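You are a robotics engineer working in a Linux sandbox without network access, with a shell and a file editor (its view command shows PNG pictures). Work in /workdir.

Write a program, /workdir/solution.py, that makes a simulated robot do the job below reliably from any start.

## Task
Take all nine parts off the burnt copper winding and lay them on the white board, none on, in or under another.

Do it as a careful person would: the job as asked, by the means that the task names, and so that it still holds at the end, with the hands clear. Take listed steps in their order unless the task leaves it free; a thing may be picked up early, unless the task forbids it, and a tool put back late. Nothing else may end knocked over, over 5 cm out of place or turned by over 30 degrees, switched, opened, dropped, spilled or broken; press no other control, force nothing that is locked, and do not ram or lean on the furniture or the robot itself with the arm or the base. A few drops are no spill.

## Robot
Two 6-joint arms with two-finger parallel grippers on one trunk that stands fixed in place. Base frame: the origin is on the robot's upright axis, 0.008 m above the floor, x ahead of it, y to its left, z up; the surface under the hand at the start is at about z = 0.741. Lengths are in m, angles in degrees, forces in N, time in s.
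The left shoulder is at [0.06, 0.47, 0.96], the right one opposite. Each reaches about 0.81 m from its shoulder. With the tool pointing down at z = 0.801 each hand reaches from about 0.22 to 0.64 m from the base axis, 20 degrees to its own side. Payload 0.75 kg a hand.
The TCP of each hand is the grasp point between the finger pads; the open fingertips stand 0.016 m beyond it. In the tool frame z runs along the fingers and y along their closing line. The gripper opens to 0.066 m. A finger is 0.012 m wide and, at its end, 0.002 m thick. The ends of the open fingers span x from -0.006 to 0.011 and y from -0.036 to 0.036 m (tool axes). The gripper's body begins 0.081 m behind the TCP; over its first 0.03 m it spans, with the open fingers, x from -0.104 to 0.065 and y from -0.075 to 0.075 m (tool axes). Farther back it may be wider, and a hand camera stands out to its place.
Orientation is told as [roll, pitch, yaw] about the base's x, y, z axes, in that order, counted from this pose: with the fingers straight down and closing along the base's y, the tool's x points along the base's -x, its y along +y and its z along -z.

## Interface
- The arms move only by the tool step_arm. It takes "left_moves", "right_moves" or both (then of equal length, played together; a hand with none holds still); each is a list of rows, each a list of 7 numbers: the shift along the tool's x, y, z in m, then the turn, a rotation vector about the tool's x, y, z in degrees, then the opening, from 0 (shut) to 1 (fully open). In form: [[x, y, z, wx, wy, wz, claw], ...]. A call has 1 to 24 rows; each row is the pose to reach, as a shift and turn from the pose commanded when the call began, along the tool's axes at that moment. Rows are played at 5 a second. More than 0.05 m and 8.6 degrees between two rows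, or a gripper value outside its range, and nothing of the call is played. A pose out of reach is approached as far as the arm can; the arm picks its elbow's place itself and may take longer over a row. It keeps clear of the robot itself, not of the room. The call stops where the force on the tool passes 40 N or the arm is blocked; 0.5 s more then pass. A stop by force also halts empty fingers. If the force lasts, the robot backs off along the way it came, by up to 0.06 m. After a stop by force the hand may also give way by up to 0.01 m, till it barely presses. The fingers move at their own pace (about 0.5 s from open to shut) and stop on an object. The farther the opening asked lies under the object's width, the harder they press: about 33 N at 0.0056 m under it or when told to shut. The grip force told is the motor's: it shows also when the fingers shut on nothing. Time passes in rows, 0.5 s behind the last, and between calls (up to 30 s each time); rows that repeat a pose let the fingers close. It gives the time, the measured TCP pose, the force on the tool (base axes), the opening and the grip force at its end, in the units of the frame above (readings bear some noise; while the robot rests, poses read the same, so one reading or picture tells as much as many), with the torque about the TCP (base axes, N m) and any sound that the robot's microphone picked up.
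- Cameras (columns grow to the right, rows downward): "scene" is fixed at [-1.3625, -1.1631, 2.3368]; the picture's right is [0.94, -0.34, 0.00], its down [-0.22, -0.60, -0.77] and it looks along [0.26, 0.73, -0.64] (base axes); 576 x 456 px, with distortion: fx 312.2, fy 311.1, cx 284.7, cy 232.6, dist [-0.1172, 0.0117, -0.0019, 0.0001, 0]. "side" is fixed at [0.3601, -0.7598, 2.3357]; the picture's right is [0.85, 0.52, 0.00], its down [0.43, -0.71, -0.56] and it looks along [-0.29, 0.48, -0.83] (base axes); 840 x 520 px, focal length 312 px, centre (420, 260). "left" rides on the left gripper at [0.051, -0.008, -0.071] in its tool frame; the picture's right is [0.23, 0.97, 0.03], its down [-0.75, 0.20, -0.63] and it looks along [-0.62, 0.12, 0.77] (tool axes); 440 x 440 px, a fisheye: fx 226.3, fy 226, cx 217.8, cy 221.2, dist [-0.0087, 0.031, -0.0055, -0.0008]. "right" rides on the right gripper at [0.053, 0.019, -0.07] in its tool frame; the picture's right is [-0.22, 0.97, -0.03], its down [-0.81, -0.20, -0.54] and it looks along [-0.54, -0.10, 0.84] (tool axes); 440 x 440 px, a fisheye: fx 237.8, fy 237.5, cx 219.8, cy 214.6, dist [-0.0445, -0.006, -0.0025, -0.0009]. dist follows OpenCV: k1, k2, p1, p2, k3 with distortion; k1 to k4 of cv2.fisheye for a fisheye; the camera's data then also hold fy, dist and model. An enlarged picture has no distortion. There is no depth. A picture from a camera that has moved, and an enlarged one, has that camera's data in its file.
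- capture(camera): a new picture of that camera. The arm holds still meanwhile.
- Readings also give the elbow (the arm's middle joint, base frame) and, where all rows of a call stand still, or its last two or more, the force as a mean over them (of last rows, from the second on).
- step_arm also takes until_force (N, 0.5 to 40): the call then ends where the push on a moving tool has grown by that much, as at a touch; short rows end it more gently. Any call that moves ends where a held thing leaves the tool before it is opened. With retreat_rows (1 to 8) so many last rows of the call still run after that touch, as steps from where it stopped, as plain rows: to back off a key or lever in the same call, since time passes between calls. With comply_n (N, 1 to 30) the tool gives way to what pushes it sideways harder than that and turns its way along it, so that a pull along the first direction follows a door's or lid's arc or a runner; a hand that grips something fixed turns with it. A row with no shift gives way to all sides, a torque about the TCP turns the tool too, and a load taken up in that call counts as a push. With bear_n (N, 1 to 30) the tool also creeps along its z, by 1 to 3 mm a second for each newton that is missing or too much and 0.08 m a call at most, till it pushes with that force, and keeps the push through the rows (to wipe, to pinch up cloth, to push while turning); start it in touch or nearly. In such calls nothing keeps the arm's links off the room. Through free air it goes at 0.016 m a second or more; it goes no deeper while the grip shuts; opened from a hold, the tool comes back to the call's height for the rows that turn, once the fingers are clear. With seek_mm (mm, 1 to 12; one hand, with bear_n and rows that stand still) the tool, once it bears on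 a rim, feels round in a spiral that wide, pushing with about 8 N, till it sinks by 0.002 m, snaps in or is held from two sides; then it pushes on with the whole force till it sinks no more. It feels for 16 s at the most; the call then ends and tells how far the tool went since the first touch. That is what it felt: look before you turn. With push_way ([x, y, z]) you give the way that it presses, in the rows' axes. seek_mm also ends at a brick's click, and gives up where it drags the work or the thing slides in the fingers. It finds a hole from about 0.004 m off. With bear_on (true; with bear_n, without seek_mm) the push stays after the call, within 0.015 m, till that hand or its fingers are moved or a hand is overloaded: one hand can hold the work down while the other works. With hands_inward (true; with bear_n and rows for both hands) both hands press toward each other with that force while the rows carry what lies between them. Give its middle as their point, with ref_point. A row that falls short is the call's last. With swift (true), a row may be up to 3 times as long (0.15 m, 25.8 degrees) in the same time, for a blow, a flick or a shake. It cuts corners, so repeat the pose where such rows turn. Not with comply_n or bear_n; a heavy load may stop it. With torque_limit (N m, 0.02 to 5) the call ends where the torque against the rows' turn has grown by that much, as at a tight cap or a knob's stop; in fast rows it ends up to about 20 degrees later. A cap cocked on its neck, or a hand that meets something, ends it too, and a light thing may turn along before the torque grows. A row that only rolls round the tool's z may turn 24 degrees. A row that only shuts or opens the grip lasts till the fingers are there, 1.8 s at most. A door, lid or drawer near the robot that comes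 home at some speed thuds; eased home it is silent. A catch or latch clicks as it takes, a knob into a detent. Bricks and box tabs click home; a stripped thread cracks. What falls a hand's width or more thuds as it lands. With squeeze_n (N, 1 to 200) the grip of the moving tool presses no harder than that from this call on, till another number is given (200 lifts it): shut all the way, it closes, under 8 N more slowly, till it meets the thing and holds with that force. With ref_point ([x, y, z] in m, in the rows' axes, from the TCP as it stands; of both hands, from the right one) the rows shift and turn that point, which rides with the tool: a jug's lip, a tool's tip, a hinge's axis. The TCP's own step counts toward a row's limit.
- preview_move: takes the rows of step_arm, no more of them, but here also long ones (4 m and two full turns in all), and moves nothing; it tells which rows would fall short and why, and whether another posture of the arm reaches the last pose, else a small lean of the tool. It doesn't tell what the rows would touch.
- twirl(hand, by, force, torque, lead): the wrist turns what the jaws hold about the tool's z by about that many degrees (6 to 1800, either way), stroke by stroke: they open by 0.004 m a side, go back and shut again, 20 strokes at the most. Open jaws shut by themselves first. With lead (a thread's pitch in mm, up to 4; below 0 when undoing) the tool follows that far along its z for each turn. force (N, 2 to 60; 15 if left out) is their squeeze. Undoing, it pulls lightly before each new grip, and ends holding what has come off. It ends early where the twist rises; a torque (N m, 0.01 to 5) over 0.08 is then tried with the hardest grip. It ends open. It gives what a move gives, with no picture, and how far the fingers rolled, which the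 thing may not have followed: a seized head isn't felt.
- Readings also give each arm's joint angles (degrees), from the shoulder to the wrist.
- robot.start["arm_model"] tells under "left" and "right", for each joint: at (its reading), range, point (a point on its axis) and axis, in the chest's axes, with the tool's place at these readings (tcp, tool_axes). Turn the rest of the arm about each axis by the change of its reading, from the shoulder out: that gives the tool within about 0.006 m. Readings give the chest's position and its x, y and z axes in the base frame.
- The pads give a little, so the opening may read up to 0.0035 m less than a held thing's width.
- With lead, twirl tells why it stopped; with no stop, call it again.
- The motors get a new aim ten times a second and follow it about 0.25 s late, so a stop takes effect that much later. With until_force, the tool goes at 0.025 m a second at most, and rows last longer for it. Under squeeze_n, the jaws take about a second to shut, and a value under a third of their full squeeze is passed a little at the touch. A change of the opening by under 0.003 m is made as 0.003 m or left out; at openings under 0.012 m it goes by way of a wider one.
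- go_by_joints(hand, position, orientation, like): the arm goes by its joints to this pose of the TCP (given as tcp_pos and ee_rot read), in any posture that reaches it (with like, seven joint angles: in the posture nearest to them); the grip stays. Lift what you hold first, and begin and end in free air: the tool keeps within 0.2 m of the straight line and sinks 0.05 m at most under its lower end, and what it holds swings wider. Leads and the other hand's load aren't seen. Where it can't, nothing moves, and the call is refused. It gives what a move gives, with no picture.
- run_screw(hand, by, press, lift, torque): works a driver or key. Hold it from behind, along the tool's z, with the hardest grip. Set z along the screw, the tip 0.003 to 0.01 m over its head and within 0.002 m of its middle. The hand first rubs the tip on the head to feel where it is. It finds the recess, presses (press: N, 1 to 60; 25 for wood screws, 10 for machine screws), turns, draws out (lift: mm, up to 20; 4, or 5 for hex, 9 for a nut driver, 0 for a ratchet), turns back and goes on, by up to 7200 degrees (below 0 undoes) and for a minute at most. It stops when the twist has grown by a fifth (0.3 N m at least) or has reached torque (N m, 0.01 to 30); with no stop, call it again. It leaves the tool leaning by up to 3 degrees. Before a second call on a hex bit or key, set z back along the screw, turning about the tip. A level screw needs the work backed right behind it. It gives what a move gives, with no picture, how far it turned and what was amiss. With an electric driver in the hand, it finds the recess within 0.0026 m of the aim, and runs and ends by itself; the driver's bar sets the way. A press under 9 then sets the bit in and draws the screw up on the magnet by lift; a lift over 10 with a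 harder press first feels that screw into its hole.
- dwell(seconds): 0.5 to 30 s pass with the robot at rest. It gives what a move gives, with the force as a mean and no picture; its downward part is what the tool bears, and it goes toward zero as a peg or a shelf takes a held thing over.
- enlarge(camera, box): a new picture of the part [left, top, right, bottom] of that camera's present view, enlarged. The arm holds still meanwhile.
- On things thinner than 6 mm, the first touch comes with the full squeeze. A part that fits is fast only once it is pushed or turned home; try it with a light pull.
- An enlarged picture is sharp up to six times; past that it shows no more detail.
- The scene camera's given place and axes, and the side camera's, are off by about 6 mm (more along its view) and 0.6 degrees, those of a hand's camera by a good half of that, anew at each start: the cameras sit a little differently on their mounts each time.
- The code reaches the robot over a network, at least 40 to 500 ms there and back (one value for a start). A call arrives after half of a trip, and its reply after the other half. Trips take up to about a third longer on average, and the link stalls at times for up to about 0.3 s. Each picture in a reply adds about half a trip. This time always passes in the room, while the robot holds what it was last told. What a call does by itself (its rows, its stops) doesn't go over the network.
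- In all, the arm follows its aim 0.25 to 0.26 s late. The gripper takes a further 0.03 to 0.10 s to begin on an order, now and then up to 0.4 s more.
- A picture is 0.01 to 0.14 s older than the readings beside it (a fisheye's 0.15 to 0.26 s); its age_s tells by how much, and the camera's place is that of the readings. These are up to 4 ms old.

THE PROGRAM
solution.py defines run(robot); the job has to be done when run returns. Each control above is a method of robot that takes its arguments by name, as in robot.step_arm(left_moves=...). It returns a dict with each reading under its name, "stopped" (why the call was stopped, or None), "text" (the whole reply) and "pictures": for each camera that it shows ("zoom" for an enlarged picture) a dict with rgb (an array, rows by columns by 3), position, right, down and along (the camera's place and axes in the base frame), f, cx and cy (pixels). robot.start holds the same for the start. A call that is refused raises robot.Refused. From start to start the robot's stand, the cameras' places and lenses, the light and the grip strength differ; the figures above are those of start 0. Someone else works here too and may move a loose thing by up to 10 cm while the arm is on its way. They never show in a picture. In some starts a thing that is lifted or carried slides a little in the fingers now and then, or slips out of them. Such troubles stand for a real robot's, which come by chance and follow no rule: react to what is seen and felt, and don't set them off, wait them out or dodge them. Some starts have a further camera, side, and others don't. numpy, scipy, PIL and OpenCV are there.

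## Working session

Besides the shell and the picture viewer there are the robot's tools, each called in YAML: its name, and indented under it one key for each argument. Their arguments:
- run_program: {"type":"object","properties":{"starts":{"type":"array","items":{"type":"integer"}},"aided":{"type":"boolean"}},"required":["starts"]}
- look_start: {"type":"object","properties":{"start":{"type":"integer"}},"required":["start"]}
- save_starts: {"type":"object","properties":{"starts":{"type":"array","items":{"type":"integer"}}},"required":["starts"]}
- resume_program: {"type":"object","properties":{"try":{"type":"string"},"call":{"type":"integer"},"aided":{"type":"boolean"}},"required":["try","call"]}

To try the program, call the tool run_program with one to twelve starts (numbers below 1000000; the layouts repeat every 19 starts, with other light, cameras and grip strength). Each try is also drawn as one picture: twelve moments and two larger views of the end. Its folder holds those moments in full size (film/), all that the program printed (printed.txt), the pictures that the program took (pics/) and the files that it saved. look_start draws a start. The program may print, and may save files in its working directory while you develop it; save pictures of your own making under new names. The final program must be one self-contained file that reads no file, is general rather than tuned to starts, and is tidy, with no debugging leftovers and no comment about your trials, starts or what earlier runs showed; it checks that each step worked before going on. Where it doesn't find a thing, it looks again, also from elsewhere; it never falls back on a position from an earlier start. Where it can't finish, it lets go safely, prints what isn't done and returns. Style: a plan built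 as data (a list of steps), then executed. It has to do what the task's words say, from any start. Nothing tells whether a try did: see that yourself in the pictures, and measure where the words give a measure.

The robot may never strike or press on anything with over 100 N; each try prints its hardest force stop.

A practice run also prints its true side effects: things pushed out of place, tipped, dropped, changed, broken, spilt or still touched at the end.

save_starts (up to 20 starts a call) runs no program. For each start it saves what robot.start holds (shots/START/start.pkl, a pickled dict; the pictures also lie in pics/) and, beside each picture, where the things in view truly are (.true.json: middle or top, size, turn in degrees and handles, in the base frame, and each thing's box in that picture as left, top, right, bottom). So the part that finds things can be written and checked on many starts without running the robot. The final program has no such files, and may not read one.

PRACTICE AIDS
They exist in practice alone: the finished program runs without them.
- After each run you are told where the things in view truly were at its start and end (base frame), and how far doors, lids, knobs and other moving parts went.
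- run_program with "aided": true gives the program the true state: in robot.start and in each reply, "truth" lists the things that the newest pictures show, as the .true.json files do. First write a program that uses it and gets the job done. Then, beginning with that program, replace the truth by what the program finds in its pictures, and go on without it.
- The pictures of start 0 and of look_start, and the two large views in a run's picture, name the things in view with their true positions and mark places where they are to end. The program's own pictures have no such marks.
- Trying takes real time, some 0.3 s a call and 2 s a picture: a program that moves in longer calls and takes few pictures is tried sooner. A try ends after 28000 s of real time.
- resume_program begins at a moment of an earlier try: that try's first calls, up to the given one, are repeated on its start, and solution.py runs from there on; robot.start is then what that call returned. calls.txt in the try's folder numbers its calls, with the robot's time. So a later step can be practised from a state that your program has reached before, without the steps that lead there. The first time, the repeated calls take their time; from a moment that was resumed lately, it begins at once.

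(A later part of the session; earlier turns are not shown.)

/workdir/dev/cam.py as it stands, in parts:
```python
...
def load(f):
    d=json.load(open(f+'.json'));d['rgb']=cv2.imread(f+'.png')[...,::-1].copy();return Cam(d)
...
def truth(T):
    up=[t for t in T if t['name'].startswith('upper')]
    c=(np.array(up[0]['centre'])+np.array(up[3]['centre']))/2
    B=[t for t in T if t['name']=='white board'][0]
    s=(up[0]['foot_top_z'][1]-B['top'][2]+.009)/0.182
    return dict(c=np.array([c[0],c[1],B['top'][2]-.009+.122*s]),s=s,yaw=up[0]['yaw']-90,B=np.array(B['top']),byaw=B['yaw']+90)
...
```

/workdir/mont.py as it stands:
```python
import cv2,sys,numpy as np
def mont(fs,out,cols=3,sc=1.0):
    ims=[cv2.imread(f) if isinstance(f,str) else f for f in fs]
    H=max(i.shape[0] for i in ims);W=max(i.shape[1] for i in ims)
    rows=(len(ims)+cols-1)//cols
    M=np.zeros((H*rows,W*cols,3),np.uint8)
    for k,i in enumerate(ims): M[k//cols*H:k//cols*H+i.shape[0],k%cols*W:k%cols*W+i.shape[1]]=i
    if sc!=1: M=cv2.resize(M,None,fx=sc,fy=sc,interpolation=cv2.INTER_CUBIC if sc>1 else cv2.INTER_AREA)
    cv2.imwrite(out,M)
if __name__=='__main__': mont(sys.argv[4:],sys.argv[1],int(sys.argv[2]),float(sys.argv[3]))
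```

View /workdir/tmp/m.png

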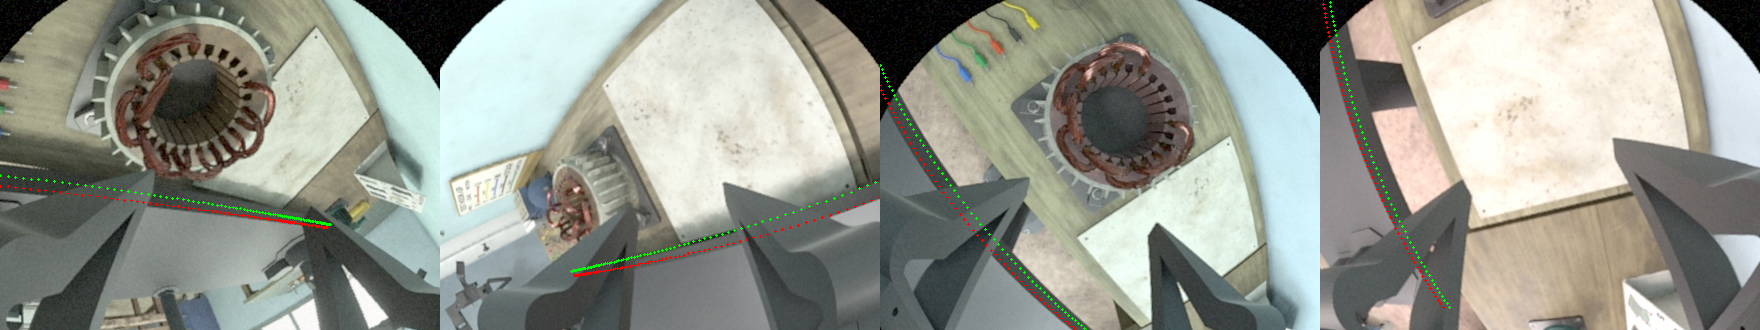

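```bash
cd /workdir; mkdir -p src; cat > src/a_geometry.py <<'E'
"""Pull the nine burnt coils out of a motor's stator and lay them apart on the white board.

The hand cameras find the stator and the board, and calibrate the arms against them. Each coil is
gripped by its head, drawn straight out of its slots (the upper layer first) and laid flat on a roomy
part of the board. From there it is moved into a close pack, which keeps room for the next one.

Lengths are in metres, angles in degrees, and poses are 4 x 4 matrices (or stacks of them).
"""
from collections import namedtuple
from itertools import product

import cv2
import numpy as np
from scipy.interpolate import PchipInterpolator
from scipy.spatial import cKDTree
from scipy.spatial.transform import Rotation

MM = 0.001
X, Y, Z = np.eye(3)
RANDOM = np.random.default_rng(0)


class Trouble(Exception):
    """A step has not worked; the text says what was seen or felt."""


# ---------------------------------------------------------------- geometry

def unit(v):
    return v / (np.linalg.norm(v, axis=-1, keepdims=True) + 1e-12)


def frame(axes=np.eye(3), origin=np.zeros(3)):
    axes, origin = np.asarray(axes), np.asarray(origin)
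    pose = np.zeros(np.broadcast_shapes(axes.shape[:-2], origin.shape[:-1]) + (4, 4))
    pose[..., :3, :3], pose[..., :3, 3], pose[..., 3, 3] = axes, origin, 1
    return pose


def shift(x=0.0, y=0.0, z=0.0):
    return frame(origin=np.stack(np.broadcast_arrays(x, y, z), -1))


def rotation(vector):
    matrix = Rotation.from_rotvec(np.reshape(vector, (-1, 3)), degrees=True).as_matrix()
    return frame(matrix.reshape(np.shape(vector)[:-1] + (3, 3)))


def turn(axis, angle):
    return rotation(np.asarray(angle, float)[..., None] * axis)


def nudge(six):
    """The pose that shifts by the first three numbers and turns by the last three."""
    return frame(origin=six[..., :3]) @ rotation(six[..., 3:])


def about(point, motion):
    return frame(origin=point) @ motion @ frame(origin=-point)


def inverse(pose):
    axes = np.swapaxes(pose[..., :3, :3], -1, -2)
    return frame(axes, -(axes @ pose[..., :3, 3:])[..., 0])


def place(pose):
    return pose[..., :3, 3]


def carry(pose, points):
    return points @ np.swapaxes(pose[..., :3, :3], -1, -2) + pose[..., None, :3, 3]


def between(a, b):
    """Shift and rotation vector from pose a to pose b, in a's axes."""
    step = inverse(a) @ b
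    return place(step), Rotation.from_matrix(step[..., :3, :3]).as_rotvec(degrees=True)


def heading(y, x):
    return np.degrees(np.arctan2(y, x))


def polar(radius, angle, z=0.0):
    radius, angle, z = np.broadcast_arrays(radius, np.radians(angle), z)
    return np.stack([radius * np.cos(angle), radius * np.sin(angle), z], -1).reshape(-1, 3)


def grid(*axes):
    return [a.ravel() for a in np.meshgrid(*axes, indexing="ij")]


def outside(*excess):
    """Signed distance from a box, given how far a point lies beyond each pair of its faces."""
    excess = np.stack(np.broadcast_arrays(*excess))
    return np.linalg.norm(np.maximum(excess, 0), axis=0) + np.minimum(excess.max(0), 0)


def lean(tool):
    """How far the fingers point away from straight down."""
    return np.degrees(np.arccos(np.clip(-tool[..., 2, 2], -1, 1)))


DOWN = turn(Y, 180)

E
cat > src/b_shapes.py <<'E'

# ---------------------------------------------------------------- shapes

FULL_OPENING = 0.066
FINGERTIP = np.array([0.003, 0.0, 0.016])
HALF_TIP = 0.006
# Sections through one finger in the tool frame: z, x from, x to, y from, y to.
FINGER = MM * np.array([(16, -3, 9, 0, 2.5), (-22, -15, 17, 3, 19), (-32, -19, 21, 4, 40),
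                        (-81, -25, 22, 4, 42)])
DECK_FRONT, DECK_BELOW_CHEST = 0.20, 0.14

# The stator's proportions, about the middle of its top face; its size is measured at run time.
BORE, SLOT_END, SLOT_HALF, CORE, FINS = 0.0593, 0.0768, 0.0055, 0.0998, 0.123
HEIGHT, PLATE_HALF, PLATE_TOP = 0.122, 0.1357, -0.1122
LEG_PLANE, LEG_DEPTH = 0.0655, 0.068
BOARD_SIZE, BOARD_THICKNESS = (0.42, 0.38), 0.009

# Half of a coil's centre line, from a leg's end to the crown: outward, sideways, upward.
UPPER_LINE = [(0, 27.3, -64), (0, 27.3, 0), (0.2, 27.5, 13.3), (0.4, 26.7, 31.6), (2.5, 20.4, 45.8),
              (4.9, 9.6, 52.4), (6, 0, 53.3)]
LOWER_LINE = [(0, 27.3, -64), (0.5, 27.5, 0), (4.4, 28.9, 9.5), (11, 29.7, 16.7), (20.3, 25, 22.6),
              (25.1, 11.7, 25.7), (25.8, 0, 26)]
WIRE_RADIUS = 0.0058
# The upper coils bridge the lower ones, so they come first. Angles count from the winding's gap.
SEATS = [("upper", a) for a in (270, 210, 150, 90)] + [("lower", a) for a in (240, 300, 180, 120, 60)]


def centre_line(half, count=61):
    knots = MM * np.array(half + [(u, -v, w) for u, v, w in half[-2::-1]])
    along = np.r_[0, np.cumsum(np.linalg.norm(np.diff(knots, axis=0), axis=1))]
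    return PchipInterpolator(along, knots)(np.linspace(0, along[-1], count))


def finger_points(width, heights=(16, 11, 6, 0, -7, -14, -22, -32, -45, -60, -81)):
    """Points on the skin of both fingers at this opening, in the tool frame."""
    points = []
    for z in MM * np.array(heights):
        x0, x1, y0, y1 = (np.interp(-z, -FINGER[:, 0], column) for column in FINGER.T[1:])
        points += product((x0, (x0 + x1) / 2, x1), (y0, y1), (z,))
    points = np.array(points) + Y * width / 2
    return np.vstack([points, points * (1, -1, 1)])


def hand_balls(width, camera):
    """Balls (x, y, z, radius) that cover the fingers, rail, camera brackets and wrist."""
    fingers = finger_points(width)
    rail = [(x, y, -0.096, 0.02) for x in (-0.018, 0.012) for y in np.linspace(-0.05, 0.05, 5)]
    bracket = [(x, y, z, 0.02) for x in (-0.055, -0.09) for y in (-0.012, 0.012) for z in (-0.103, -0.13)]
    stalk = [(*camera, 0.015), (*(camera + (0.02, 0, -0.11)) / 2, 0.012)]
    wrist = [(0, 0, z, 0.036) for z in (-0.125, -0.15, -0.175, -0.2)]
    return np.vstack([np.c_[fingers, np.zeros(len(fingers))], rail, bracket, stalk, wrist])


Edges = namedtuple("Edges", "point along bright colour groove")


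def edges(*groups):
    """Joins groups of edge points: where, along what, toward the brighter side, weights of red,
    green and blue, and whether it is a dark groove rather than a step."""
    columns = [[np.broadcast_to(value, group[0].shape) for value in group] for group in groups]
    point, along, bright, colour, groove = (np.vstack(column) for column in zip(*columns))
    return Edges(point, along, bright, colour, groove[:, 0])


def square_edges(half, z, count, outward, colour):
    for angle in (0, 90, 180, 270):
        normal, along = polar(1, angle), polar(1, angle + 90)
        steps = np.linspace(-0.88, 0.88, count)[:, None]
        yield half * (normal + steps * along) + z * Z, along, outward * normal, colour, False


def stator_edges():
    ring = np.arange(0, 360, 3.0)
    groups = [(polar(CORE, ring), polar(1, ring + 90), polar(1, ring), (0, 0.5, 0.5), False)]
    empty, grey = np.array([-52.5, -22.5, -7.5, 7.5, 22.5, 52.5]), (0.4, 0.4, 0.2)
    angle = sum(grid(empty, (-2, 0, 2)))
    groups.append((polar(SLOT_END, angle), polar(1, angle + 90), polar(1, angle), grey, False))
    angle, radius, side = grid(empty, (0.069, 0.073), (-90, 90))
    flank = polar(radius, angle) + polar(SLOT_HALF, angle + side)
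    groups.append((flank, polar(1, angle), polar(1, angle + side), grey, False))
    angle, z = grid(np.arange(7.5, 360, 15), -np.arange(0.008, 0.07, 0.012))
    groups.append((polar(BORE, angle, z), Z, polar(1, angle + 90), (0.6, 0.2, 0.2), True))
    return edges(*groups, *square_edges(PLATE_HALF, PLATE_TOP, 18, 1, (1, 0.3, -0.8)))


def finger_edges(width):
    outline = [((8.8, 3, 14), (16.1, 18.4, -22), X, 16), ((5, 0, 15.9), (-2, 0.4, 15.5), Z, 4),
               ((-2.1, 0.4, 13), (-20.8, 5.4, -40), -X, 16)]
    groups = []
    for side, (a, b, bright, count) in product((1, -1), outline):
        a, b = (MM * np.array([a, b]) + Y * width / 2) * (1, side, 1)
        groups.append((np.linspace(a, b, count), unit(b - a), bright, (0.3, 0.4, 0.3), False))
    return edges(*groups)


STATOR_EDGES = stator_edges()
BOARD_EDGES = edges(*square_edges(0.5, 0, 30, -1, (0, 0.3, 0.7)))


class Coil:
    """One hairpin coil. Its frame has x out of the stator, y along its head and z up its legs."""

    def __init__(self, bench, layer, angle):
        self.bench, self.layer, self.angle = bench, layer, angle
        self.line = centre_line(UPPER_LINE if layer == "upper" else LOWER_LINE)
        self.tangents = unit(np.gradient(self.line, axis=0))
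        self.crown = len(self.line) // 2
        self.state = "seated"  # then: held, flat (on the board), astray (elsewhere) or lost
        self.last_pose = None
        self.packed = False

    def __str__(self):
        return f"the {self.layer} coil from {self.angle} degrees"

    @property
    def wire(self):
        return self.line * self.bench.scale

    @property
    def radius(self):
        return WIRE_RADIUS * self.bench.scale

    @property
    def seat(self):
        return self.bench.stator @ turn(Z, self.angle) @ shift(x=LEG_PLANE * self.bench.scale)

    @property
    def pose(self):
        return self.seat if self.state == "seated" else self.last_pose

    @property
    def points(self):
        return carry(self.pose, self.wire)

    @property
    def rests(self):
        """Its two ways to lie on the plane z = 0, centred on the origin and lengthwise along x."""
        poses = []
        for side in (1, -1):
            tipped = turn(Y, side * np.arange(65.0, 96.0))
            heights = carry(tipped, self.wire)[..., 2]
            pose = tipped[np.argmin(heights.mean(1) - heights.min(1))]
            points = carry(pose, self.wire)
            low, high = points.min(0), points.max(0)
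            poses.append(shift(-(low[0] + high[0]) / 2, 0, self.radius - low[2]) @ pose)
        return np.array(poses)

    def outline(self, pose):
        """The corners of the rectangle that it covers when it lies at this pose."""
        foot, crown = self.wire[0] * (1, 0, 1) - self.radius * Z, self.wire[self.crown] + self.radius * Z
        half = (self.wire[:, 1].max() + self.radius) * Y
        return carry(pose, np.array([foot - half, foot + half, crown + half, crown - half]))


def gap(a, b):
    """How far apart rectangles lie, seen from above; below zero they overlap."""
    a, b = np.broadcast_arrays(a[..., :2], b[..., :2])
    axes = unit(np.concatenate([np.diff(r[..., :3, :], axis=-2) for r in (a, b)], -2))
    a, b = (r @ np.swapaxes(axes, -1, -2) for r in (a, b))
    return np.maximum(a.min(-2) - b.max(-2), b.min(-2) - a.max(-2)).max(-1)

E
cat > src/c_arm.py <<'E'

# ---------------------------------------------------------------- arms

JOINT_LAG = np.array([0.15, 1.0, 0.5, 0.2, 0.28, 0.3])  # by which friction holds each joint back
JOINT_SAG = np.array([0.0, -0.3, -0.1, 0.0, 0.0, 0.0])
ROWS_PER_CALL, ROW_SHIFT, ROW_TURN = 24, 0.048, 8.4


def camera_pose(picture):
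    axes = np.array([picture["right"], picture["down"], picture["along"]]).T
    return frame(Rotation.from_matrix(axes).as_matrix(), picture["position"])


class Arm:
    """Kinematics and motion of one arm. Its six joints here are: heading, upper arm from upright,
    elbow from straight, forearm roll, wrist bend and tool roll."""

    def __init__(self, robot, side):
        self.robot, self.side, self.reading = robot, side, robot.start
        model = robot.start["arm_model"][side]
        chain = np.array([model["point"][1], model["point"][3], model["point"][5], model["tcp"]])
        self.shoulder = chain[0] + robot.start["chest position"]
        self.lengths = np.linalg.norm(np.diff(chain, axis=0), axis=1)
        upper, fore = unit(np.diff(chain, axis=0))[:2]
        crook = model["at"][3] - np.degrees(np.arccos(upper @ fore))
        ranges = np.delete(model["range"], 2, axis=0) + crook * np.array([[0, 1, -1, 0, 0, 0]]).T
        self.low = np.maximum(ranges[:, 0] + 4, (-100, -40, 17, -120, 14, -168))
        self.high = np.minimum(ranges[:, 1] - 4, (100, 90, 150, 120, 125, 168))
        self.mount = inverse(self.read_pose) @ camera_pose(robot.start["pictures"][side])
        self.opening = self.width
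        self.forget_command()

    @property
    def read_pose(self):
        axes = Rotation.from_euler("xyz", self.reading[f"{self.side}_ee_rot"], degrees=True).as_matrix()
        return frame(axes, self.reading[f"{self.side}_tcp_pos"]) @ DOWN

    @property
    def read_joints(self):
        return self.joints(self.read_pose)

    @property
    def width(self):
        return self.reading[f"{self.side}_gripper_width"]

    def links(self, joints):
        """The poses of the elbow and of the tool."""
        q = np.moveaxis(joints, -1, 0)
        upper, fore, hand = (shift(z=length) for length in self.lengths)
        elbow = frame(origin=self.shoulder) @ turn(Z, q[0]) @ turn(Y, q[1]) @ upper @ turn(Y, q[2])
        return elbow, elbow @ fore @ turn(Z, q[3]) @ turn(Y, q[4]) @ turn(Z, q[5]) @ hand

    def tool(self, joints):
        return self.links(joints)[1]

    def joints(self, tool):
        """The joints for a pose of the tool; out of reach the elbow comes out straight."""
        upper, fore, hand = self.lengths
        x, y, z = np.moveaxis(place(tool) - hand * tool[..., :3, 2] - self.shoulder, -1, 0)
        bend = np.arccos(np.clip((x * x + y * y + z * z - upper ** 2 - fore ** 2) / (2 * upper * fore), -1, 1))
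        rise = heading(np.hypot(x, y), z) - heading(fore * np.sin(bend), upper + fore * np.cos(bend))
        wrist = turn(Y, -rise - np.degrees(bend)) @ turn(Z, -heading(y, x)) @ tool
        return np.stack([heading(y, x), rise, np.degrees(bend), heading(wrist[..., 1, 2], wrist[..., 0, 2]),
                         180 - lean(wrist), heading(wrist[..., 2, 1], -wrist[..., 2, 0])], -1)

    def strain(self, joints):
        """A cost that grows toward the joints' limits and is infinite beyond them."""
        margin = np.minimum(joints - self.low, self.high - joints)
        near = np.maximum(1 - margin / (10, 10, 35, 60, 20, 25), 0)
        return np.where((margin < 0).any(-1), np.inf, (near ** 2) @ (1, 1, 3, 2, 2, 1))

    def balls(self, joints, width):
        """Centres and radii of balls that cover the hand and the forearm."""
        elbow, tool = self.links(joints)
        hand = hand_balls(width, place(self.mount))
        forearm = np.linspace(0, self.lengths[1], 9)[:-1, None] * Z
        centres = np.concatenate([carry(tool, hand[:, :3]), carry(elbow, forearm)], -2)
        return centres, np.r_[hand[:, 3], np.full(len(forearm), 0.04)]

    def forget_command(self):
        """Takes the measured pose for the commanded one, as the robot does after a stop."""
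        self.command, self.aim = self.read_pose, self.read_joints
        self.way, self.bias = np.zeros(6), JOINT_SAG.copy()

    def send(self, poses):
        """Plays the poses as rows, splitting any step that is too long for one."""
        steps = []
        for start, end in zip([self.command, *poses], poses):
            move, spin = between(start, end)
            count = int(max(np.linalg.norm(move) / ROW_SHIFT, np.linalg.norm(spin) / ROW_TURN)) + 1
            steps += [start @ nudge(np.r_[move, spin] * (i + 1) / count) for i in range(count)]
        claw = min(self.opening / FULL_OPENING, 1.0)
        for first in range(0, len(steps), ROWS_PER_CALL):
            part = steps[first:first + ROWS_PER_CALL]
            rows = [np.hstack([*between(self.command, pose), claw]).tolist() for pose in part]
            try:
                self.reading = self.robot.step_arm(**{f"{self.side}_moves": rows})
            except self.robot.Refused as refusal:
                raise Trouble(f"a move was refused ({refusal})") from refusal
            self.command = part[-1]
            if self.reading["stopped"]:
                self.forget_command()
                raise Trouble(self.reading["stopped"])

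    def follow(self, path):
        """Moves through these joint readings, leading each joint by its friction."""
        commands = []
        for joints in path:
            self.way = np.clip(self.way + (joints - self.aim) / 0.15, -1, 1)
            self.aim = joints
            commands.append(joints + self.bias + JOINT_LAG * self.way)
        self.send(list(self.tool(np.array(commands))))

    def travel(self, corners, pace=1.0):
        """Moves along straight lines in joint space, easing in and out."""
        corners = [self.aim, *corners]
        dense = np.vstack([np.linspace(a, b, 20) for a, b in zip(corners, corners[1:])])
        move, spin = between(self.tool(dense[:-1]), self.tool(dense[1:]))
        rows = np.max([np.linalg.norm(move, axis=1) / 0.04, np.linalg.norm(spin, axis=1) / 7.5,
                       np.abs(np.diff(dense, axis=0)).max(1) / 12], axis=0) / pace
        done = np.r_[0, np.cumsum(rows)]
        speeds = np.r_[0.3, 0.7, np.ones(max(int(done[-1] - 1), 0)), 0.7, 0.3]
        marks = np.cumsum(speeds) * done[-1] / speeds.sum()
        self.follow(np.stack([np.interp(marks, done, joint) for joint in dense.T], 1))

    def settle(self, tolerance=1.5 * MM, tries=3):
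        """Corrects the command until the tool reads where it was sent."""
        for _ in range(tries):
            move, spin = between(self.read_pose, self.tool(self.aim))
            if np.linalg.norm(move) < tolerance and np.linalg.norm(spin) < 1.2:
                return
            error = np.clip(self.aim - self.read_joints, -3, 3)
            way = np.where(np.abs(error) > 0.15, np.sign(error), self.way)
            self.bias += error - 0.25 * JOINT_LAG * (way - self.way)
            self.way = way
            self.follow([self.aim])

    def set_opening(self, width):
        self.opening = width
        self.send([self.command] * 2)

E
cat > src/d_vision.py <<'E'

# ---------------------------------------------------------------- pictures

def sample(image, pixels, method=cv2.INTER_LINEAR):
    """The image's values at any array of pixel positions; zero beyond its border."""
    flat = np.clip(pixels, -99, 9999).astype(np.float32).reshape(-1, 2)
    block = np.resize(flat, (len(flat) // 512 + 1, 512, 2))
    values = cv2.remap(image, block, None, method).reshape((-1,) + image.shape[2:])
    return values[:len(flat)].reshape(pixels.shape[:-1] + image.shape[2:])


class View:
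    """One picture of a hand camera, with the edges of known things that were matched in it."""

    def __init__(self, arm, picture):
        self.arm, self.width = arm, arm.width
        self.joints = arm.joints(camera_pose(picture) @ inverse(arm.mount))
        self.focal = np.array([picture["f"], picture.get("fy", picture["f"])])
        self.centre = np.array([picture["cx"], picture["cy"]])
        self.fisheye = picture.get("model") == "fisheye"
        self.distortion = np.r_[1, picture.get("dist", np.zeros(4))[:4 if self.fisheye else 2]][::-1]
        self.rgb = cv2.GaussianBlur(np.asarray(picture["rgb"], np.float32), (0, 0), 0.7)
        self.edges = {"fingers": finger_edges(self.width), "stator": STATOR_EDGES, "board": BOARD_EDGES}
        self.matches = {}
        self.play = np.zeros(6)  # what the arm's calibration leaves unexplained in this picture
        self.lit = np.zeros(self.rgb.shape[:2], np.uint8)
        size = self.lit.shape[1]
        cv2.circle(self.lit, (size // 2, self.lit.shape[0] // 2), int(size * (0.525 if self.fisheye else 2)), 1, -1)
        self.mask_hand(arm.mount, 14)

    def pixels(self, points):
        """Where points, given in the camera's axes, show in the picture."""
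        off_axis = np.hypot(points[..., 0], points[..., 1]) + 1e-12
        angle = np.minimum(np.arctan2(off_axis, points[..., 2]), 1.4)
        radius = angle if self.fisheye else np.tan(angle)
        radius = radius * np.polyval(self.distortion, radius ** 2)
        return points[..., :2] * (radius / off_axis)[..., None] * self.focal + self.centre

    def fill(self, mask, points, value, border=0):
        """Paints the convex outline of points, given in the camera's axes, into a mask."""
        hull = cv2.convexHull(np.rint(self.pixels(points)).astype(np.int32))
        cv2.fillConvexPoly(mask, hull, value)
        cv2.polylines(mask, [hull], True, value, 2 * border + 1)

    def mask_hand(self, mount, border):
        self.free = self.lit.copy()
        rail = np.stack(grid((-0.1, -0.02), np.linspace(-0.07, 0.07, 5), -0.066), 1)
        for part in (*np.split(finger_points(self.width), 2), *(rail[[i, i + 1, i + 5, i + 6]] for i in range(4))):
            self.fill(self.free, carry(inverse(mount), part), 0, border)

    def hues(self):
        """Log ratios of red to green and of green to blue, with the grey fingers as neutral."""
        x, side, y, z = grid(0.012, (1, -1), np.linspace(0.018, 0.024, 6), np.linspace(-0.035, -0.02, 6))
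        skin = np.stack([x, side * (y + self.width / 2), z], 1)
        pixels = self.pixels(carry(inverse(self.arm.mount), skin))
        grey = np.median(sample(self.rgb, pixels[sample(self.lit, pixels) > 0]), axis=0) + 1
        level = np.log(self.rgb * (grey.mean() / grey) + 4)
        return level[..., 0] - level[..., 1], level[..., 1] - level[..., 2]

    def profiles(self, part, chosen, pose, reach):
        """Pixels and normals of the chosen edge points, and how much the picture looks like such an
        edge at each half pixel along the normal, up to `reach` pixels either way."""
        point, along, bright, colour, groove = (column[chosen] for column in self.edges[part])
        at, ahead, aside = (self.pixels(carry(pose, point + 1e-4 * step)) for step in (0, along, bright))
        tangent = unit(ahead - at)
        normal = tangent[:, ::-1] * (1, -1)
        normal *= np.sign(((aside - at) * normal).sum(1))[:, None]
        line = at[:, None] + np.arange(-reach - 3, reach + 3.1, 0.5)[:, None] * normal[:, None]
        values = sum(sample(self.rgb, line + step * tangent[:, None]) for step in (-1.2, 0, 1.2)) / 3 + 10
        valid = sample(self.lit if part == "fingers" else self.free, line, cv2.INTER_NEAREST)

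        def offset(array, steps):
            return array[:, 6 + steps:array.shape[1] - 6 + steps]

        def contrast(a, b):
            return ((offset(values, a) - offset(values, b)) * weights).sum(-1)

        weights = colour[:, None] / offset(cv2.blur(values, (21, 1)), 0)
        response = np.where(groove[:, None], np.minimum(contrast(6, 0), contrast(-6, 0)), contrast(2, -2))
        return at, normal, response * offset(valid, 6) * offset(valid, -6)


# ---------------------------------------------------------------- the bench and its calibration

TABLE, STATOR_X, STATOR_Y, STATOR_YAW, SCALE, BOARD_X, BOARD_Y, BOARD_YAW, BOARD_LENGTH, BOARD_WIDTH = range(10)
ARM_ERRORS = {"left": slice(10, 22), "right": slice(22, 34)}  # six joint offsets, then the camera's mount
SPREAD = np.array([0.02, 0.02, 0.02, 6, 0.06, 0.02, 0.02, 5, 0.008, 0.008]
                  + 2 * [0.8, 1.0, 1.0, 2.5, 2.2, 4.0, 0.0035, 0.0035, 0.004, 0.5, 0.5, 0.5])
PLAY_SPREAD = np.array([0.0018, 0.0018, 0.0018, 0.5, 0.5, 0.8])
Match = namedtuple("Match", "chosen pixel normal")


class Bench:
    """What is known of the work: one estimate of the stator, the board and both arms' errors, fitted
    to the edges in the pictures, and where each coil is."""

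    def __init__(self, robot):
        self.robot = robot
        self.arms = [Arm(robot, side) for side in ARM_ERRORS]
        self.deck_top = robot.start["chest position"][2] - DECK_BELOW_CHEST
        self.coils = [Coil(self, *seat) for seat in SEATS]
        self.forget()

    def forget(self):
        self.prior = np.zeros(len(SPREAD))
        self.prior[[TABLE, SCALE, BOARD_LENGTH, BOARD_WIDTH]] = 0.741, 1, *BOARD_SIZE
        self.state, self.covariance = self.prior.copy(), np.diag(SPREAD ** 2)
        self.views, self.found = [], []

    def guess(self, indices, values):
        self.prior[indices] = self.state[indices] = values

    @property
    def scale(self):
        return self.state[SCALE]

    @property
    def stator(self):
        return self.part_pose("stator", self.state)

    @property
    def board(self):
        return self.part_pose("board", self.state)

    @property
    def board_half(self):
        return self.state[[BOARD_LENGTH, BOARD_WIDTH]] / 2

    @staticmethod
    def part_pose(part, state):
        s = state.T
        if part == "stator":
            return shift(s[STATOR_X], s[STATOR_Y], s[TABLE] + HEIGHT * s[SCALE]) @ turn(Z, s[STATOR_YAW])
        return shift(s[BOARD_X], s[BOARD_Y], s[TABLE] + BOARD_THICKNESS) @ turn(Z, s[BOARD_YAW])

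    def offsets(self, arm):
        return self.state[ARM_ERRORS[arm.side]][:6]

    def joints(self, arm, tool):
        """The joint readings at which the tool truly has this pose."""
        return arm.joints(tool) - self.offsets(arm)

    def tool(self, arm):
        return arm.tool(arm.read_joints + self.offsets(arm))

    def mount(self, arm, state):
        return arm.mount @ nudge(state[..., ARM_ERRORS[arm.side]][..., 6:])

    def camera(self, view, state=None):
        """The camera's true pose; a state given here has the view's play appended."""
        state = np.r_[self.state, view.play] if state is None else state
        tool = view.arm.tool(view.joints + state[..., ARM_ERRORS[view.arm.side]][..., :6])
        return tool @ nudge(state[..., -6:]) @ self.mount(view.arm, state)

    def project(self, view, points):
        return view.pixels(carry(inverse(self.camera(view)), points))

    def in_camera(self, view, part):
        """The map from a part's edge model to the camera, and its slope by state and play."""
        steps = 1e-3 * np.r_[SPREAD, PLAY_SPREAD]
        states = np.r_[self.state, view.play] + np.vstack([0 * steps, np.diag(steps)])
        if part == "fingers":
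            poses = inverse(self.mount(view.arm, states))
        else:
            poses = inverse(self.camera(view, states)) @ self.part_pose(part, states)
            sizes = [SCALE] * 3 if part == "stator" else [BOARD_LENGTH, BOARD_WIDTH, BOARD_WIDTH]
            poses[:, :3, :3] *= states[:, None, sizes]
        return poses[0], (poses[1:] - poses[0]) / steps[:, None, None]

    def residuals(self, view, part, match):
        """How far the matched pixels lie off the model's edges, and the slope of that."""
        pose, slopes = self.in_camera(view, part)
        model = view.edges[part].point[match.chosen]
        points = carry(pose, model)
        pixels = view.pixels(points)
        gradient = np.stack([((view.pixels(points + 1e-6 * axis) - pixels) * match.normal).sum(1) / 1e-6
                             for axis in (X, Y, Z)], 1)
        return ((match.pixel - pixels) * match.normal).sum(1), (carry(slopes, model) * gradient).sum(-1).T

    def in_sight(self, view, points):
        """Which points are in the picture, hidden neither by the hand, the stator nor the robot's deck."""
        eye = place(self.camera(view))
        seen = sample(view.free, self.project(view, points), cv2.INTER_NEAREST) > 0
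        ray = eye - points
        climb = np.maximum(ray[..., 2], 1e-6)
        seen &= points[..., 0] + ray[..., 0] * np.clip((self.deck_top - points[..., 2]) / climb, 0, 1) > DECK_FRONT + 0.008
        if "stator" in self.found:
            local = points - place(self.stator)
            flat, way = local[..., :2], ray[..., :2]
            to_top = np.clip(-local[..., 2] / climb, 0, 1)
            nearest = np.clip(-(flat * way).sum(-1) / ((way ** 2).sum(-1) + 1e-9), 0, to_top)
            start, top, passing = (np.linalg.norm(flat + way * np.expand_dims(t, -1), axis=-1) / self.scale
                                   for t in (0, to_top, nearest))
            seen &= (local[..., 2] > -MM) | np.where(start < CORE, top < BORE - MM, passing > FINS)
        return seen

    def visible_edges(self, view, part):
        model, camera = view.edges[part], self.camera(view)
        if part == "fingers":
            return np.arange(len(model.point))
        points = carry(camera @ self.in_camera(view, part)[0], model.point)
        seen = self.in_sight(view, points) & (points[:, 0] > DECK_FRONT + 0.015)
        ray = unit(place(camera) - points)
        if "stator" in self.found:
            inward = unit((place(self.stator) - points)[:, :2])
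            seen &= ~model.groove | ((inward * unit(ray[:, :2])).sum(1) > 0.5)
            copper = self.copper()[::2] - points[:, None]
            along = np.maximum((copper * ray[:, None]).sum(-1), 0)
            seen &= (np.linalg.norm(copper - along[..., None] * ray[:, None], axis=-1) > 0.009).all(1)
        return np.flatnonzero(seen)

    def copper(self, without=None):
        """Points along the coils that are known, leaving out the legs in the slots."""
        parts = [coil.points[(coil.line[:, 2] > 0) | (coil.state != "seated")] for coil in self.coils
                 if coil is not without and coil.state in ("seated", "flat", "astray")]
        return np.vstack([np.zeros((1, 3)), *parts])

    def search(self, views, parts, reach=40):
        """Moves the estimate, within its uncertainty, to where most edges agree with the pictures."""
        count, responses, slopes = len(SPREAD), [], []
        root = np.diag(np.r_[SPREAD, PLAY_SPREAD])
        root[:count, :count] = np.linalg.cholesky(self.covariance)
        for view, part in product(views, parts):
            chosen = self.visible_edges(view, part)
            if len(chosen):
                at, normal, response = view.profiles(part, chosen, self.in_camera(view, part)[0], reach)
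                responses.append(np.tanh(3 * np.maximum(response - 0.05, 0)))
                slopes.append(self.residuals(view, part, Match(chosen, at, normal))[1] @ root)
        if not responses:
            return
        response = np.vstack(responses).astype(np.float32)
        left, gains, right = np.linalg.svd(np.vstack(slopes), full_matrices=False)
        typical = gains / np.sqrt(len(response))
        used = typical > 0.2
        effect, rows = (left * gains)[:, used].T, np.arange(len(response))
        trials = 1.2 * RANDOM.normal(size=(int(min(1000 * (1 + typical[0]), 12000)), used.sum()))
        for blur, step in ((17, 3), (13, 2), (9, 1.5), (7, 1), (5, 0.7), (5, 0.5), (3, 0.3), (3, 0.3)):
            wide = cv2.blur(cv2.dilate(response, np.ones((1, blur))), (blur, 1))
            wide -= wide.mean(1, keepdims=True)
            wide[:, [0, -1]] = 0
            columns = np.clip(np.rint(2 * (trials @ effect + reach)).astype(int), 0, wide.shape[1] - 1)
            best = trials[np.argsort(0.5 * (trials ** 2).sum(1) - wide[rows, columns].sum(1))[:100]]
            noise = RANDOM.normal(size=(1500, used.sum())) * np.minimum(0.4, step / typical[used])
            trials = np.vstack([best, np.repeat(best, 15, 0) + noise])
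        change = root @ right[used].T @ best[0]
        self.state += change[:count]
        for view in views:
            view.play += change[count:]

    def match(self, view, part, reach):
        """Pairs the part's edge points with the strongest edge near each; gives how many it sought."""
        view.matches.pop(part, None)
        chosen = self.visible_edges(view, part)
        if len(chosen):
            at, normal, response = view.profiles(part, chosen, self.in_camera(view, part)[0], reach)
            peak = np.clip(response.argmax(1), 1, response.shape[1] - 2)
            before, top, after = (response[np.arange(len(chosen)), peak + step] for step in (-1, 0, 1))
            good = (top > 0.1) & (top >= before) & (top >= after)
            offset = (peak + 0.5 * (before - after) / np.minimum(before - 2 * top + after, -1e-6)) / 2 - reach
            view.matches[part] = Match(chosen[good], (at + offset[:, None] * normal)[good], normal[good])
        return len(chosen)

    def adjust(self, softness=0.7):
        """One robust least-squares step over all matched edges."""
        count, eliminated = len(SPREAD), []
        normal, pull = np.diag(SPREAD ** -2), (self.prior - self.state) / SPREAD ** 2
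        for view in self.views:
            h = np.diag(np.r_[np.zeros(count), PLAY_SPREAD ** -2])
            g = np.r_[np.zeros(count), -view.play / PLAY_SPREAD ** 2]
            for part, match in view.matches.items():
                error, slope = self.residuals(view, part, match)
                weighted = slope.T * 0.7 / (1 + (error / softness) ** 2)
                h, g = h + weighted @ slope, g + weighted @ error
            own = np.linalg.solve(h[count:, count:], np.c_[h[count:, :count], g[count:]])
            normal += h[:count, :count] - h[:count, count:] @ own[:, :-1]
            pull += g[:count] - h[:count, count:] @ own[:, -1]
            eliminated.append(own)
        covariance = np.linalg.inv(normal)
        self.covariance = (covariance + covariance.T) / 2
        change = self.covariance @ pull
        self.state += change
        for view, own in zip(self.views, eliminated):
            view.play += own[:, -1] - own[:, :-1] @ change

    def align(self, views, parts):
        """Fits the estimate to these parts in these pictures, and tells whether they agree with it.
        If they do not, the estimate stays as it was."""
        self.views += [view for view in views if view not in self.views]
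        before = self.state.copy(), self.covariance, [view.play.copy() for view in self.views]
        self.search(views, parts)
        for reach, softness in ((5, 3.0), (4, 1.5), (3, 0.7)):
            sought = sum(self.match(view, part, reach) for view, part in product(views, parts))
            self.adjust(softness)
            self.adjust(softness)
        agreeing = sum((np.abs(self.residuals(view, part, view.matches[part])[0]) < 1.2).sum()
                       for view, part in product(views, parts) if part in view.matches)
        if agreeing >= max(15, 0.55 * sought):
            return True
        self.state, self.covariance, plays = before
        for view, play in zip(self.views, plays):
            view.play = play
        for view, part in product(views, parts):
            view.matches.pop(part, None)
        return False

E
cat > src/e_find.py <<'E'

# ---------------------------------------------------------------- finding the stator and the board

def from_above(bench, view, z, cell):
    """The plane at height z in front of the robot: its points, their pixels, and which are in sight."""
    x, y = np.meshgrid(np.arange(0.0, 0.95, cell), np.arange(-0.8, 0.8, cell), indexing="ij")
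    points = np.stack([x, y, np.full_like(x, z)], -1)
    seen = cv2.erode(bench.in_sight(view, points).astype(np.uint8), np.ones((5, 5)))
    return points, bench.project(view, points), seen


def brightening(image, seen, gain):
    """The image's slope along x and y, with strong edges all counting alike."""
    slope = np.stack(np.gradient(np.log(cv2.GaussianBlur(image, (0, 0), 1.0) + 10)), -1)
    strength = np.tanh(gain * np.linalg.norm(slope, axis=-1)) * seen
    return (unit(slope) * strength[..., None]).astype(np.float32)


def mean_along(field, points, weights, cell):
    """For each cell, the mean of the field times the weights at these offsets from the cell."""
    cells = np.rint(points[:, :2] / cell).astype(int)
    half = np.abs(cells).max()
    kernel = np.zeros((2 * half + 1, 2 * half + 1), np.float32)
    np.add.at(kernel, tuple((cells + half).T), weights / len(cells))
    return cv2.filter2D(field, -1, kernel, borderType=cv2.BORDER_CONSTANT)


def edge_score(slope, points, bright, cell):
    return sum(mean_along(slope[..., i], points, bright[:, i], cell) for i in (0, 1))


def spot_stator(bench, view, cell=0.003):
    """The best candidate for a bright rim round copper: its score, and x, y, yaw and scale."""
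    points, pixels, seen = from_above(bench, view, bench.state[TABLE] + 0.95 * HEIGHT, cell)
    slope = brightening(sample(view.rgb, pixels)[..., 1:].mean(-1), seen, 10)
    red, yellow = view.hues()
    copper = (np.clip(sample(red - 0.35 * yellow, pixels) / 0.25 - 0.8, 0, 1) * seen).astype(np.float32)
    ring, candidates = polar(1, np.arange(0, 360, 3.0)), []
    for scale in np.arange(0.72, 1.2, 0.02):
        score = edge_score(slope, CORE * scale * ring, ring, cell)
        score *= np.minimum(mean_along(copper, 0.8 * CORE * scale * ring, 4.0, cell), 1)
        candidates.append((score.max(), scale, *points.reshape(-1, 3)[score.argmax()]))
    score, scale, *centre = max(candidates)
    heads = np.vstack([carry(turn(Z, coil.angle), coil.line[coil.line[:, 2] > 0.01] + LEG_PLANE * X)
                       for coil in bench.coils])
    yaws = np.arange(-180, 180, 2.0)
    pixels = bench.project(view, carry(shift(*centre) @ turn(Z, yaws), scale * heads))
    weight = sample(view.free, pixels, cv2.INTER_NEAREST) + 1e-6
    redness = (sample(cv2.GaussianBlur(np.clip(red, 0, 0.7), (0, 0), 1.5), pixels) * weight).sum(1) / weight.sum(1)
    return score, (centre[0], centre[1], yaws[redness.argmax()], scale)


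def spot_board(bench, view, cell=0.006):
    """The best candidate for a white rectangle of the board's size: its score, and x, y and yaw."""
    points, pixels, seen = from_above(bench, view, bench.state[TABLE] + BOARD_THICKNESS, cell)
    white = sample(view.rgb, pixels).min(-1)
    slope = cv2.GaussianBlur(brightening(white, seen, 8), (0, 0), 1.5)
    white = (np.clip(white / np.percentile(white, 97), 0, 1) ** 2 * seen).astype(np.float32)
    size = np.r_[2 * bench.board_half, 0]
    inside = np.stack(grid(np.linspace(-0.45, 0.45, 12), np.linspace(-0.45, 0.45, 12), 0), 1)
    candidates = []
    for yaw in np.arange(-45, 46, 3.0):
        outline, bright, area = (carry(turn(Z, yaw), p)
                                 for p in (BOARD_EDGES.point * size, BOARD_EDGES.bright, inside * size))
        score = edge_score(slope, outline, bright, cell) * mean_along(white, area, 1.0, cell)
        candidates.append((score.max(), *points.reshape(-1, 3)[score.argmax(), :2], yaw))
    score, *values = max(candidates)
    return score, values


def recognise(bench, views):
    """Finds the fingers, the stator and the board in these pictures; tells whether it did."""
    bench.forget()
    for view in views:
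        view.matches, view.play = {}, np.zeros(6)
    for arm in bench.arms:
        bench.align([view for view in views if view.arm is arm], ["fingers"])
    for part, spot, indices in (("stator", spot_stator, [STATOR_X, STATOR_Y, STATOR_YAW, SCALE]),
                                ("board", spot_board, [BOARD_X, BOARD_Y, BOARD_YAW])):
        candidates = sorted(((*spot(bench, view), view) for view in views), key=lambda c: -c[0])
        bench.found.append(part)
        for _, values, view in candidates:
            bench.guess(indices, values)
            if len(bench.visible_edges(view, part)) > 50 and bench.align([view], [part]):
                break
        else:
            return False
    return sum(bench.align([view], bench.found) for view in views) >= max(3, len(views) / 2)

E
cat > dev/t1.py <<'E'
import sys,pickle,time;sys.path.insert(0,'/workdir/dev')
from cam import truth
for f in 'a_geometry b_shapes c_arm d_vision e_find'.split(): exec(compile(open(f'src/{f}.py').read(),f'src/{f}.py','exec'))
np.set_printoptions(precision=1,suppress=True,linewidth=200)
class R: pass
def err(b,T):
    s=b.state;return 'stator',(place(b.stator)-T['c'])*1000,round(s[STATOR_YAW]-T['yaw'],1),round(s[SCALE]/T['s'],3),'board',(place(b.board)-T['B'])*1000,round(s[BOARD_YAW]-T['byaw'],1),b.board_half*2000
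for s in range(20):
    r=R();r.start=pickle.load(open(f'shots/{s}/start.pkl','rb'));import json
    th={}
    for c in ('scene','left','right'):
        for t in json.load(open(f'shots/{s}/pics/000_{c}.true.json'))['things']: th[t['name'],t['yaw']]=t
    T=truth(list(th.values()));b=Bench(r);V=[View(a,r.start['pictures'][a.side]) for a in b.arms];t=time.time()
    recognise(b,V);print(s,[''.join(k[0] for k in v.matches) for v in V],*err(b,T),round(time.time()-t,1))
E
python3 dev/t1.py
```

```text
0 ['sb', 'fsb'] stator [-7.2  1.7  8.2] 58.3 0.941 board [11.8  4.1 15.4] 1.9 [420.1 378.9] 1.4
1 ['fsb', 'fsb'] stator [-6.8 -1.3  0.8] 0.1 0.987 board [-5.  -0.5  2.3] 0.1 [413.6 385.8] 1.4
2 ['fsb', 'fsb'] stator [-2.1  1.  -2.1] -0.1 0.989 board [-2.3 -0.2 -0.9] -0.3 [415.2 383.3] 1.4
3 ['f', 'f'] stator [-28.5 -23.  -34.8] 64.0 0.74 board [-385.  113.   -4.] 2.0 [420. 380.] 1.1
4 ['fsb', 'fsb'] stator [-2.   5.4 -4.4] -89.6 1.055 board [-10.6  -0.1 -10.9] 0.4 [413.6 392.5] 1.4
5 ['f', 'f'] stator [-21.1  22.7   1.4] -121.1 0.962 board [-20.9  -5.3   5.4] -5.6 [420.1 380.7] 1.4
6 ['', 'f'] stator [-170.5 -393.    -4.8] 73.0 0.92 board [-520.  239.    5.] -3.0 [420. 380.] 1.0
7 ['fsb', 'fsb'] stator [5.2 2.5 6.9] -2.2 0.978 board [-3.1  5.5  9.3] -2.0 [416.2 381.3] 1.4
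8 ['fs', 'fb'] stator [-7.4  6.2 21.1] -16.8 0.925 board [ 324.9 -606.4   29.5] -8.3 [421.4 379.9] 1.4
9 ['f', 'fsb'] stator [-21.8  -0.9  11.3] 63.6 0.97 board [-4.8  3.1 14.6] 3.3 [409.7 381.3] 1.5
10 ['fsb', 'fsb'] stator [-3.1  3.8  3.8] -1.6 0.986 board [-20.8   6.5   5.2] -2.1 [420.7 378.4] 1.4
11 ['fsb', 'fsb'] stator [-0.9  3.7  1.1] -1.3 0.996 board [-10.3   2.    1.5] -1.1 [416.6 383.2] 1.4
12 ['f', 'fsb'] stator [-5.4 -0.2  2.3] 133.7 0.962 board [ 4.6 -2.2  6.6] 1.0 [415.3 386.1] 1.3
13 ['f', 'f'] stator [-21.   26.5   1.8] 128.0 0.982 board [-413.  244.    4.] 2.0 [420. 380.] 1.0
14 ['f', 'f'] stator [-38.  -13.5 -40.2] 75.0 0.72 board [-456.  213.   -6.] -1.0 [420. 380.] 1.0
15 ['fsb', 'fsb'] stator [3.9 2.1 2.1] -1.4 0.99 board [-4.1  2.4  3.2] -1.3 [414.3 383.3] 1.3
16 ['fsb', 'fsb'] stator [-1.7  1.2 -1.3] 0.6 0.991 board [-0.4 -0.1 -0.2] 0.1 [414.9 384.9] 1.4
17 ['fsb', 'fsb'] stator [-1.  -0.1  0.3] -0.1 0.993 board [-0.4 -1.   1. ] 0.1 [413.4 383.9] 1.4
18 ['fsb', 'fsb'] stator [-3.2 -0.4 -3.7] 181.2 0.998 board [-2.8 -3.8 -3.5] 0.6 [415.  387.4] 1.4
19 ['', 'f'] stator [-30.5   3.5 -25.2] -154.0 0.72 board [-480.  184.    9.] 0.0 [420. 380.] 1.0
```

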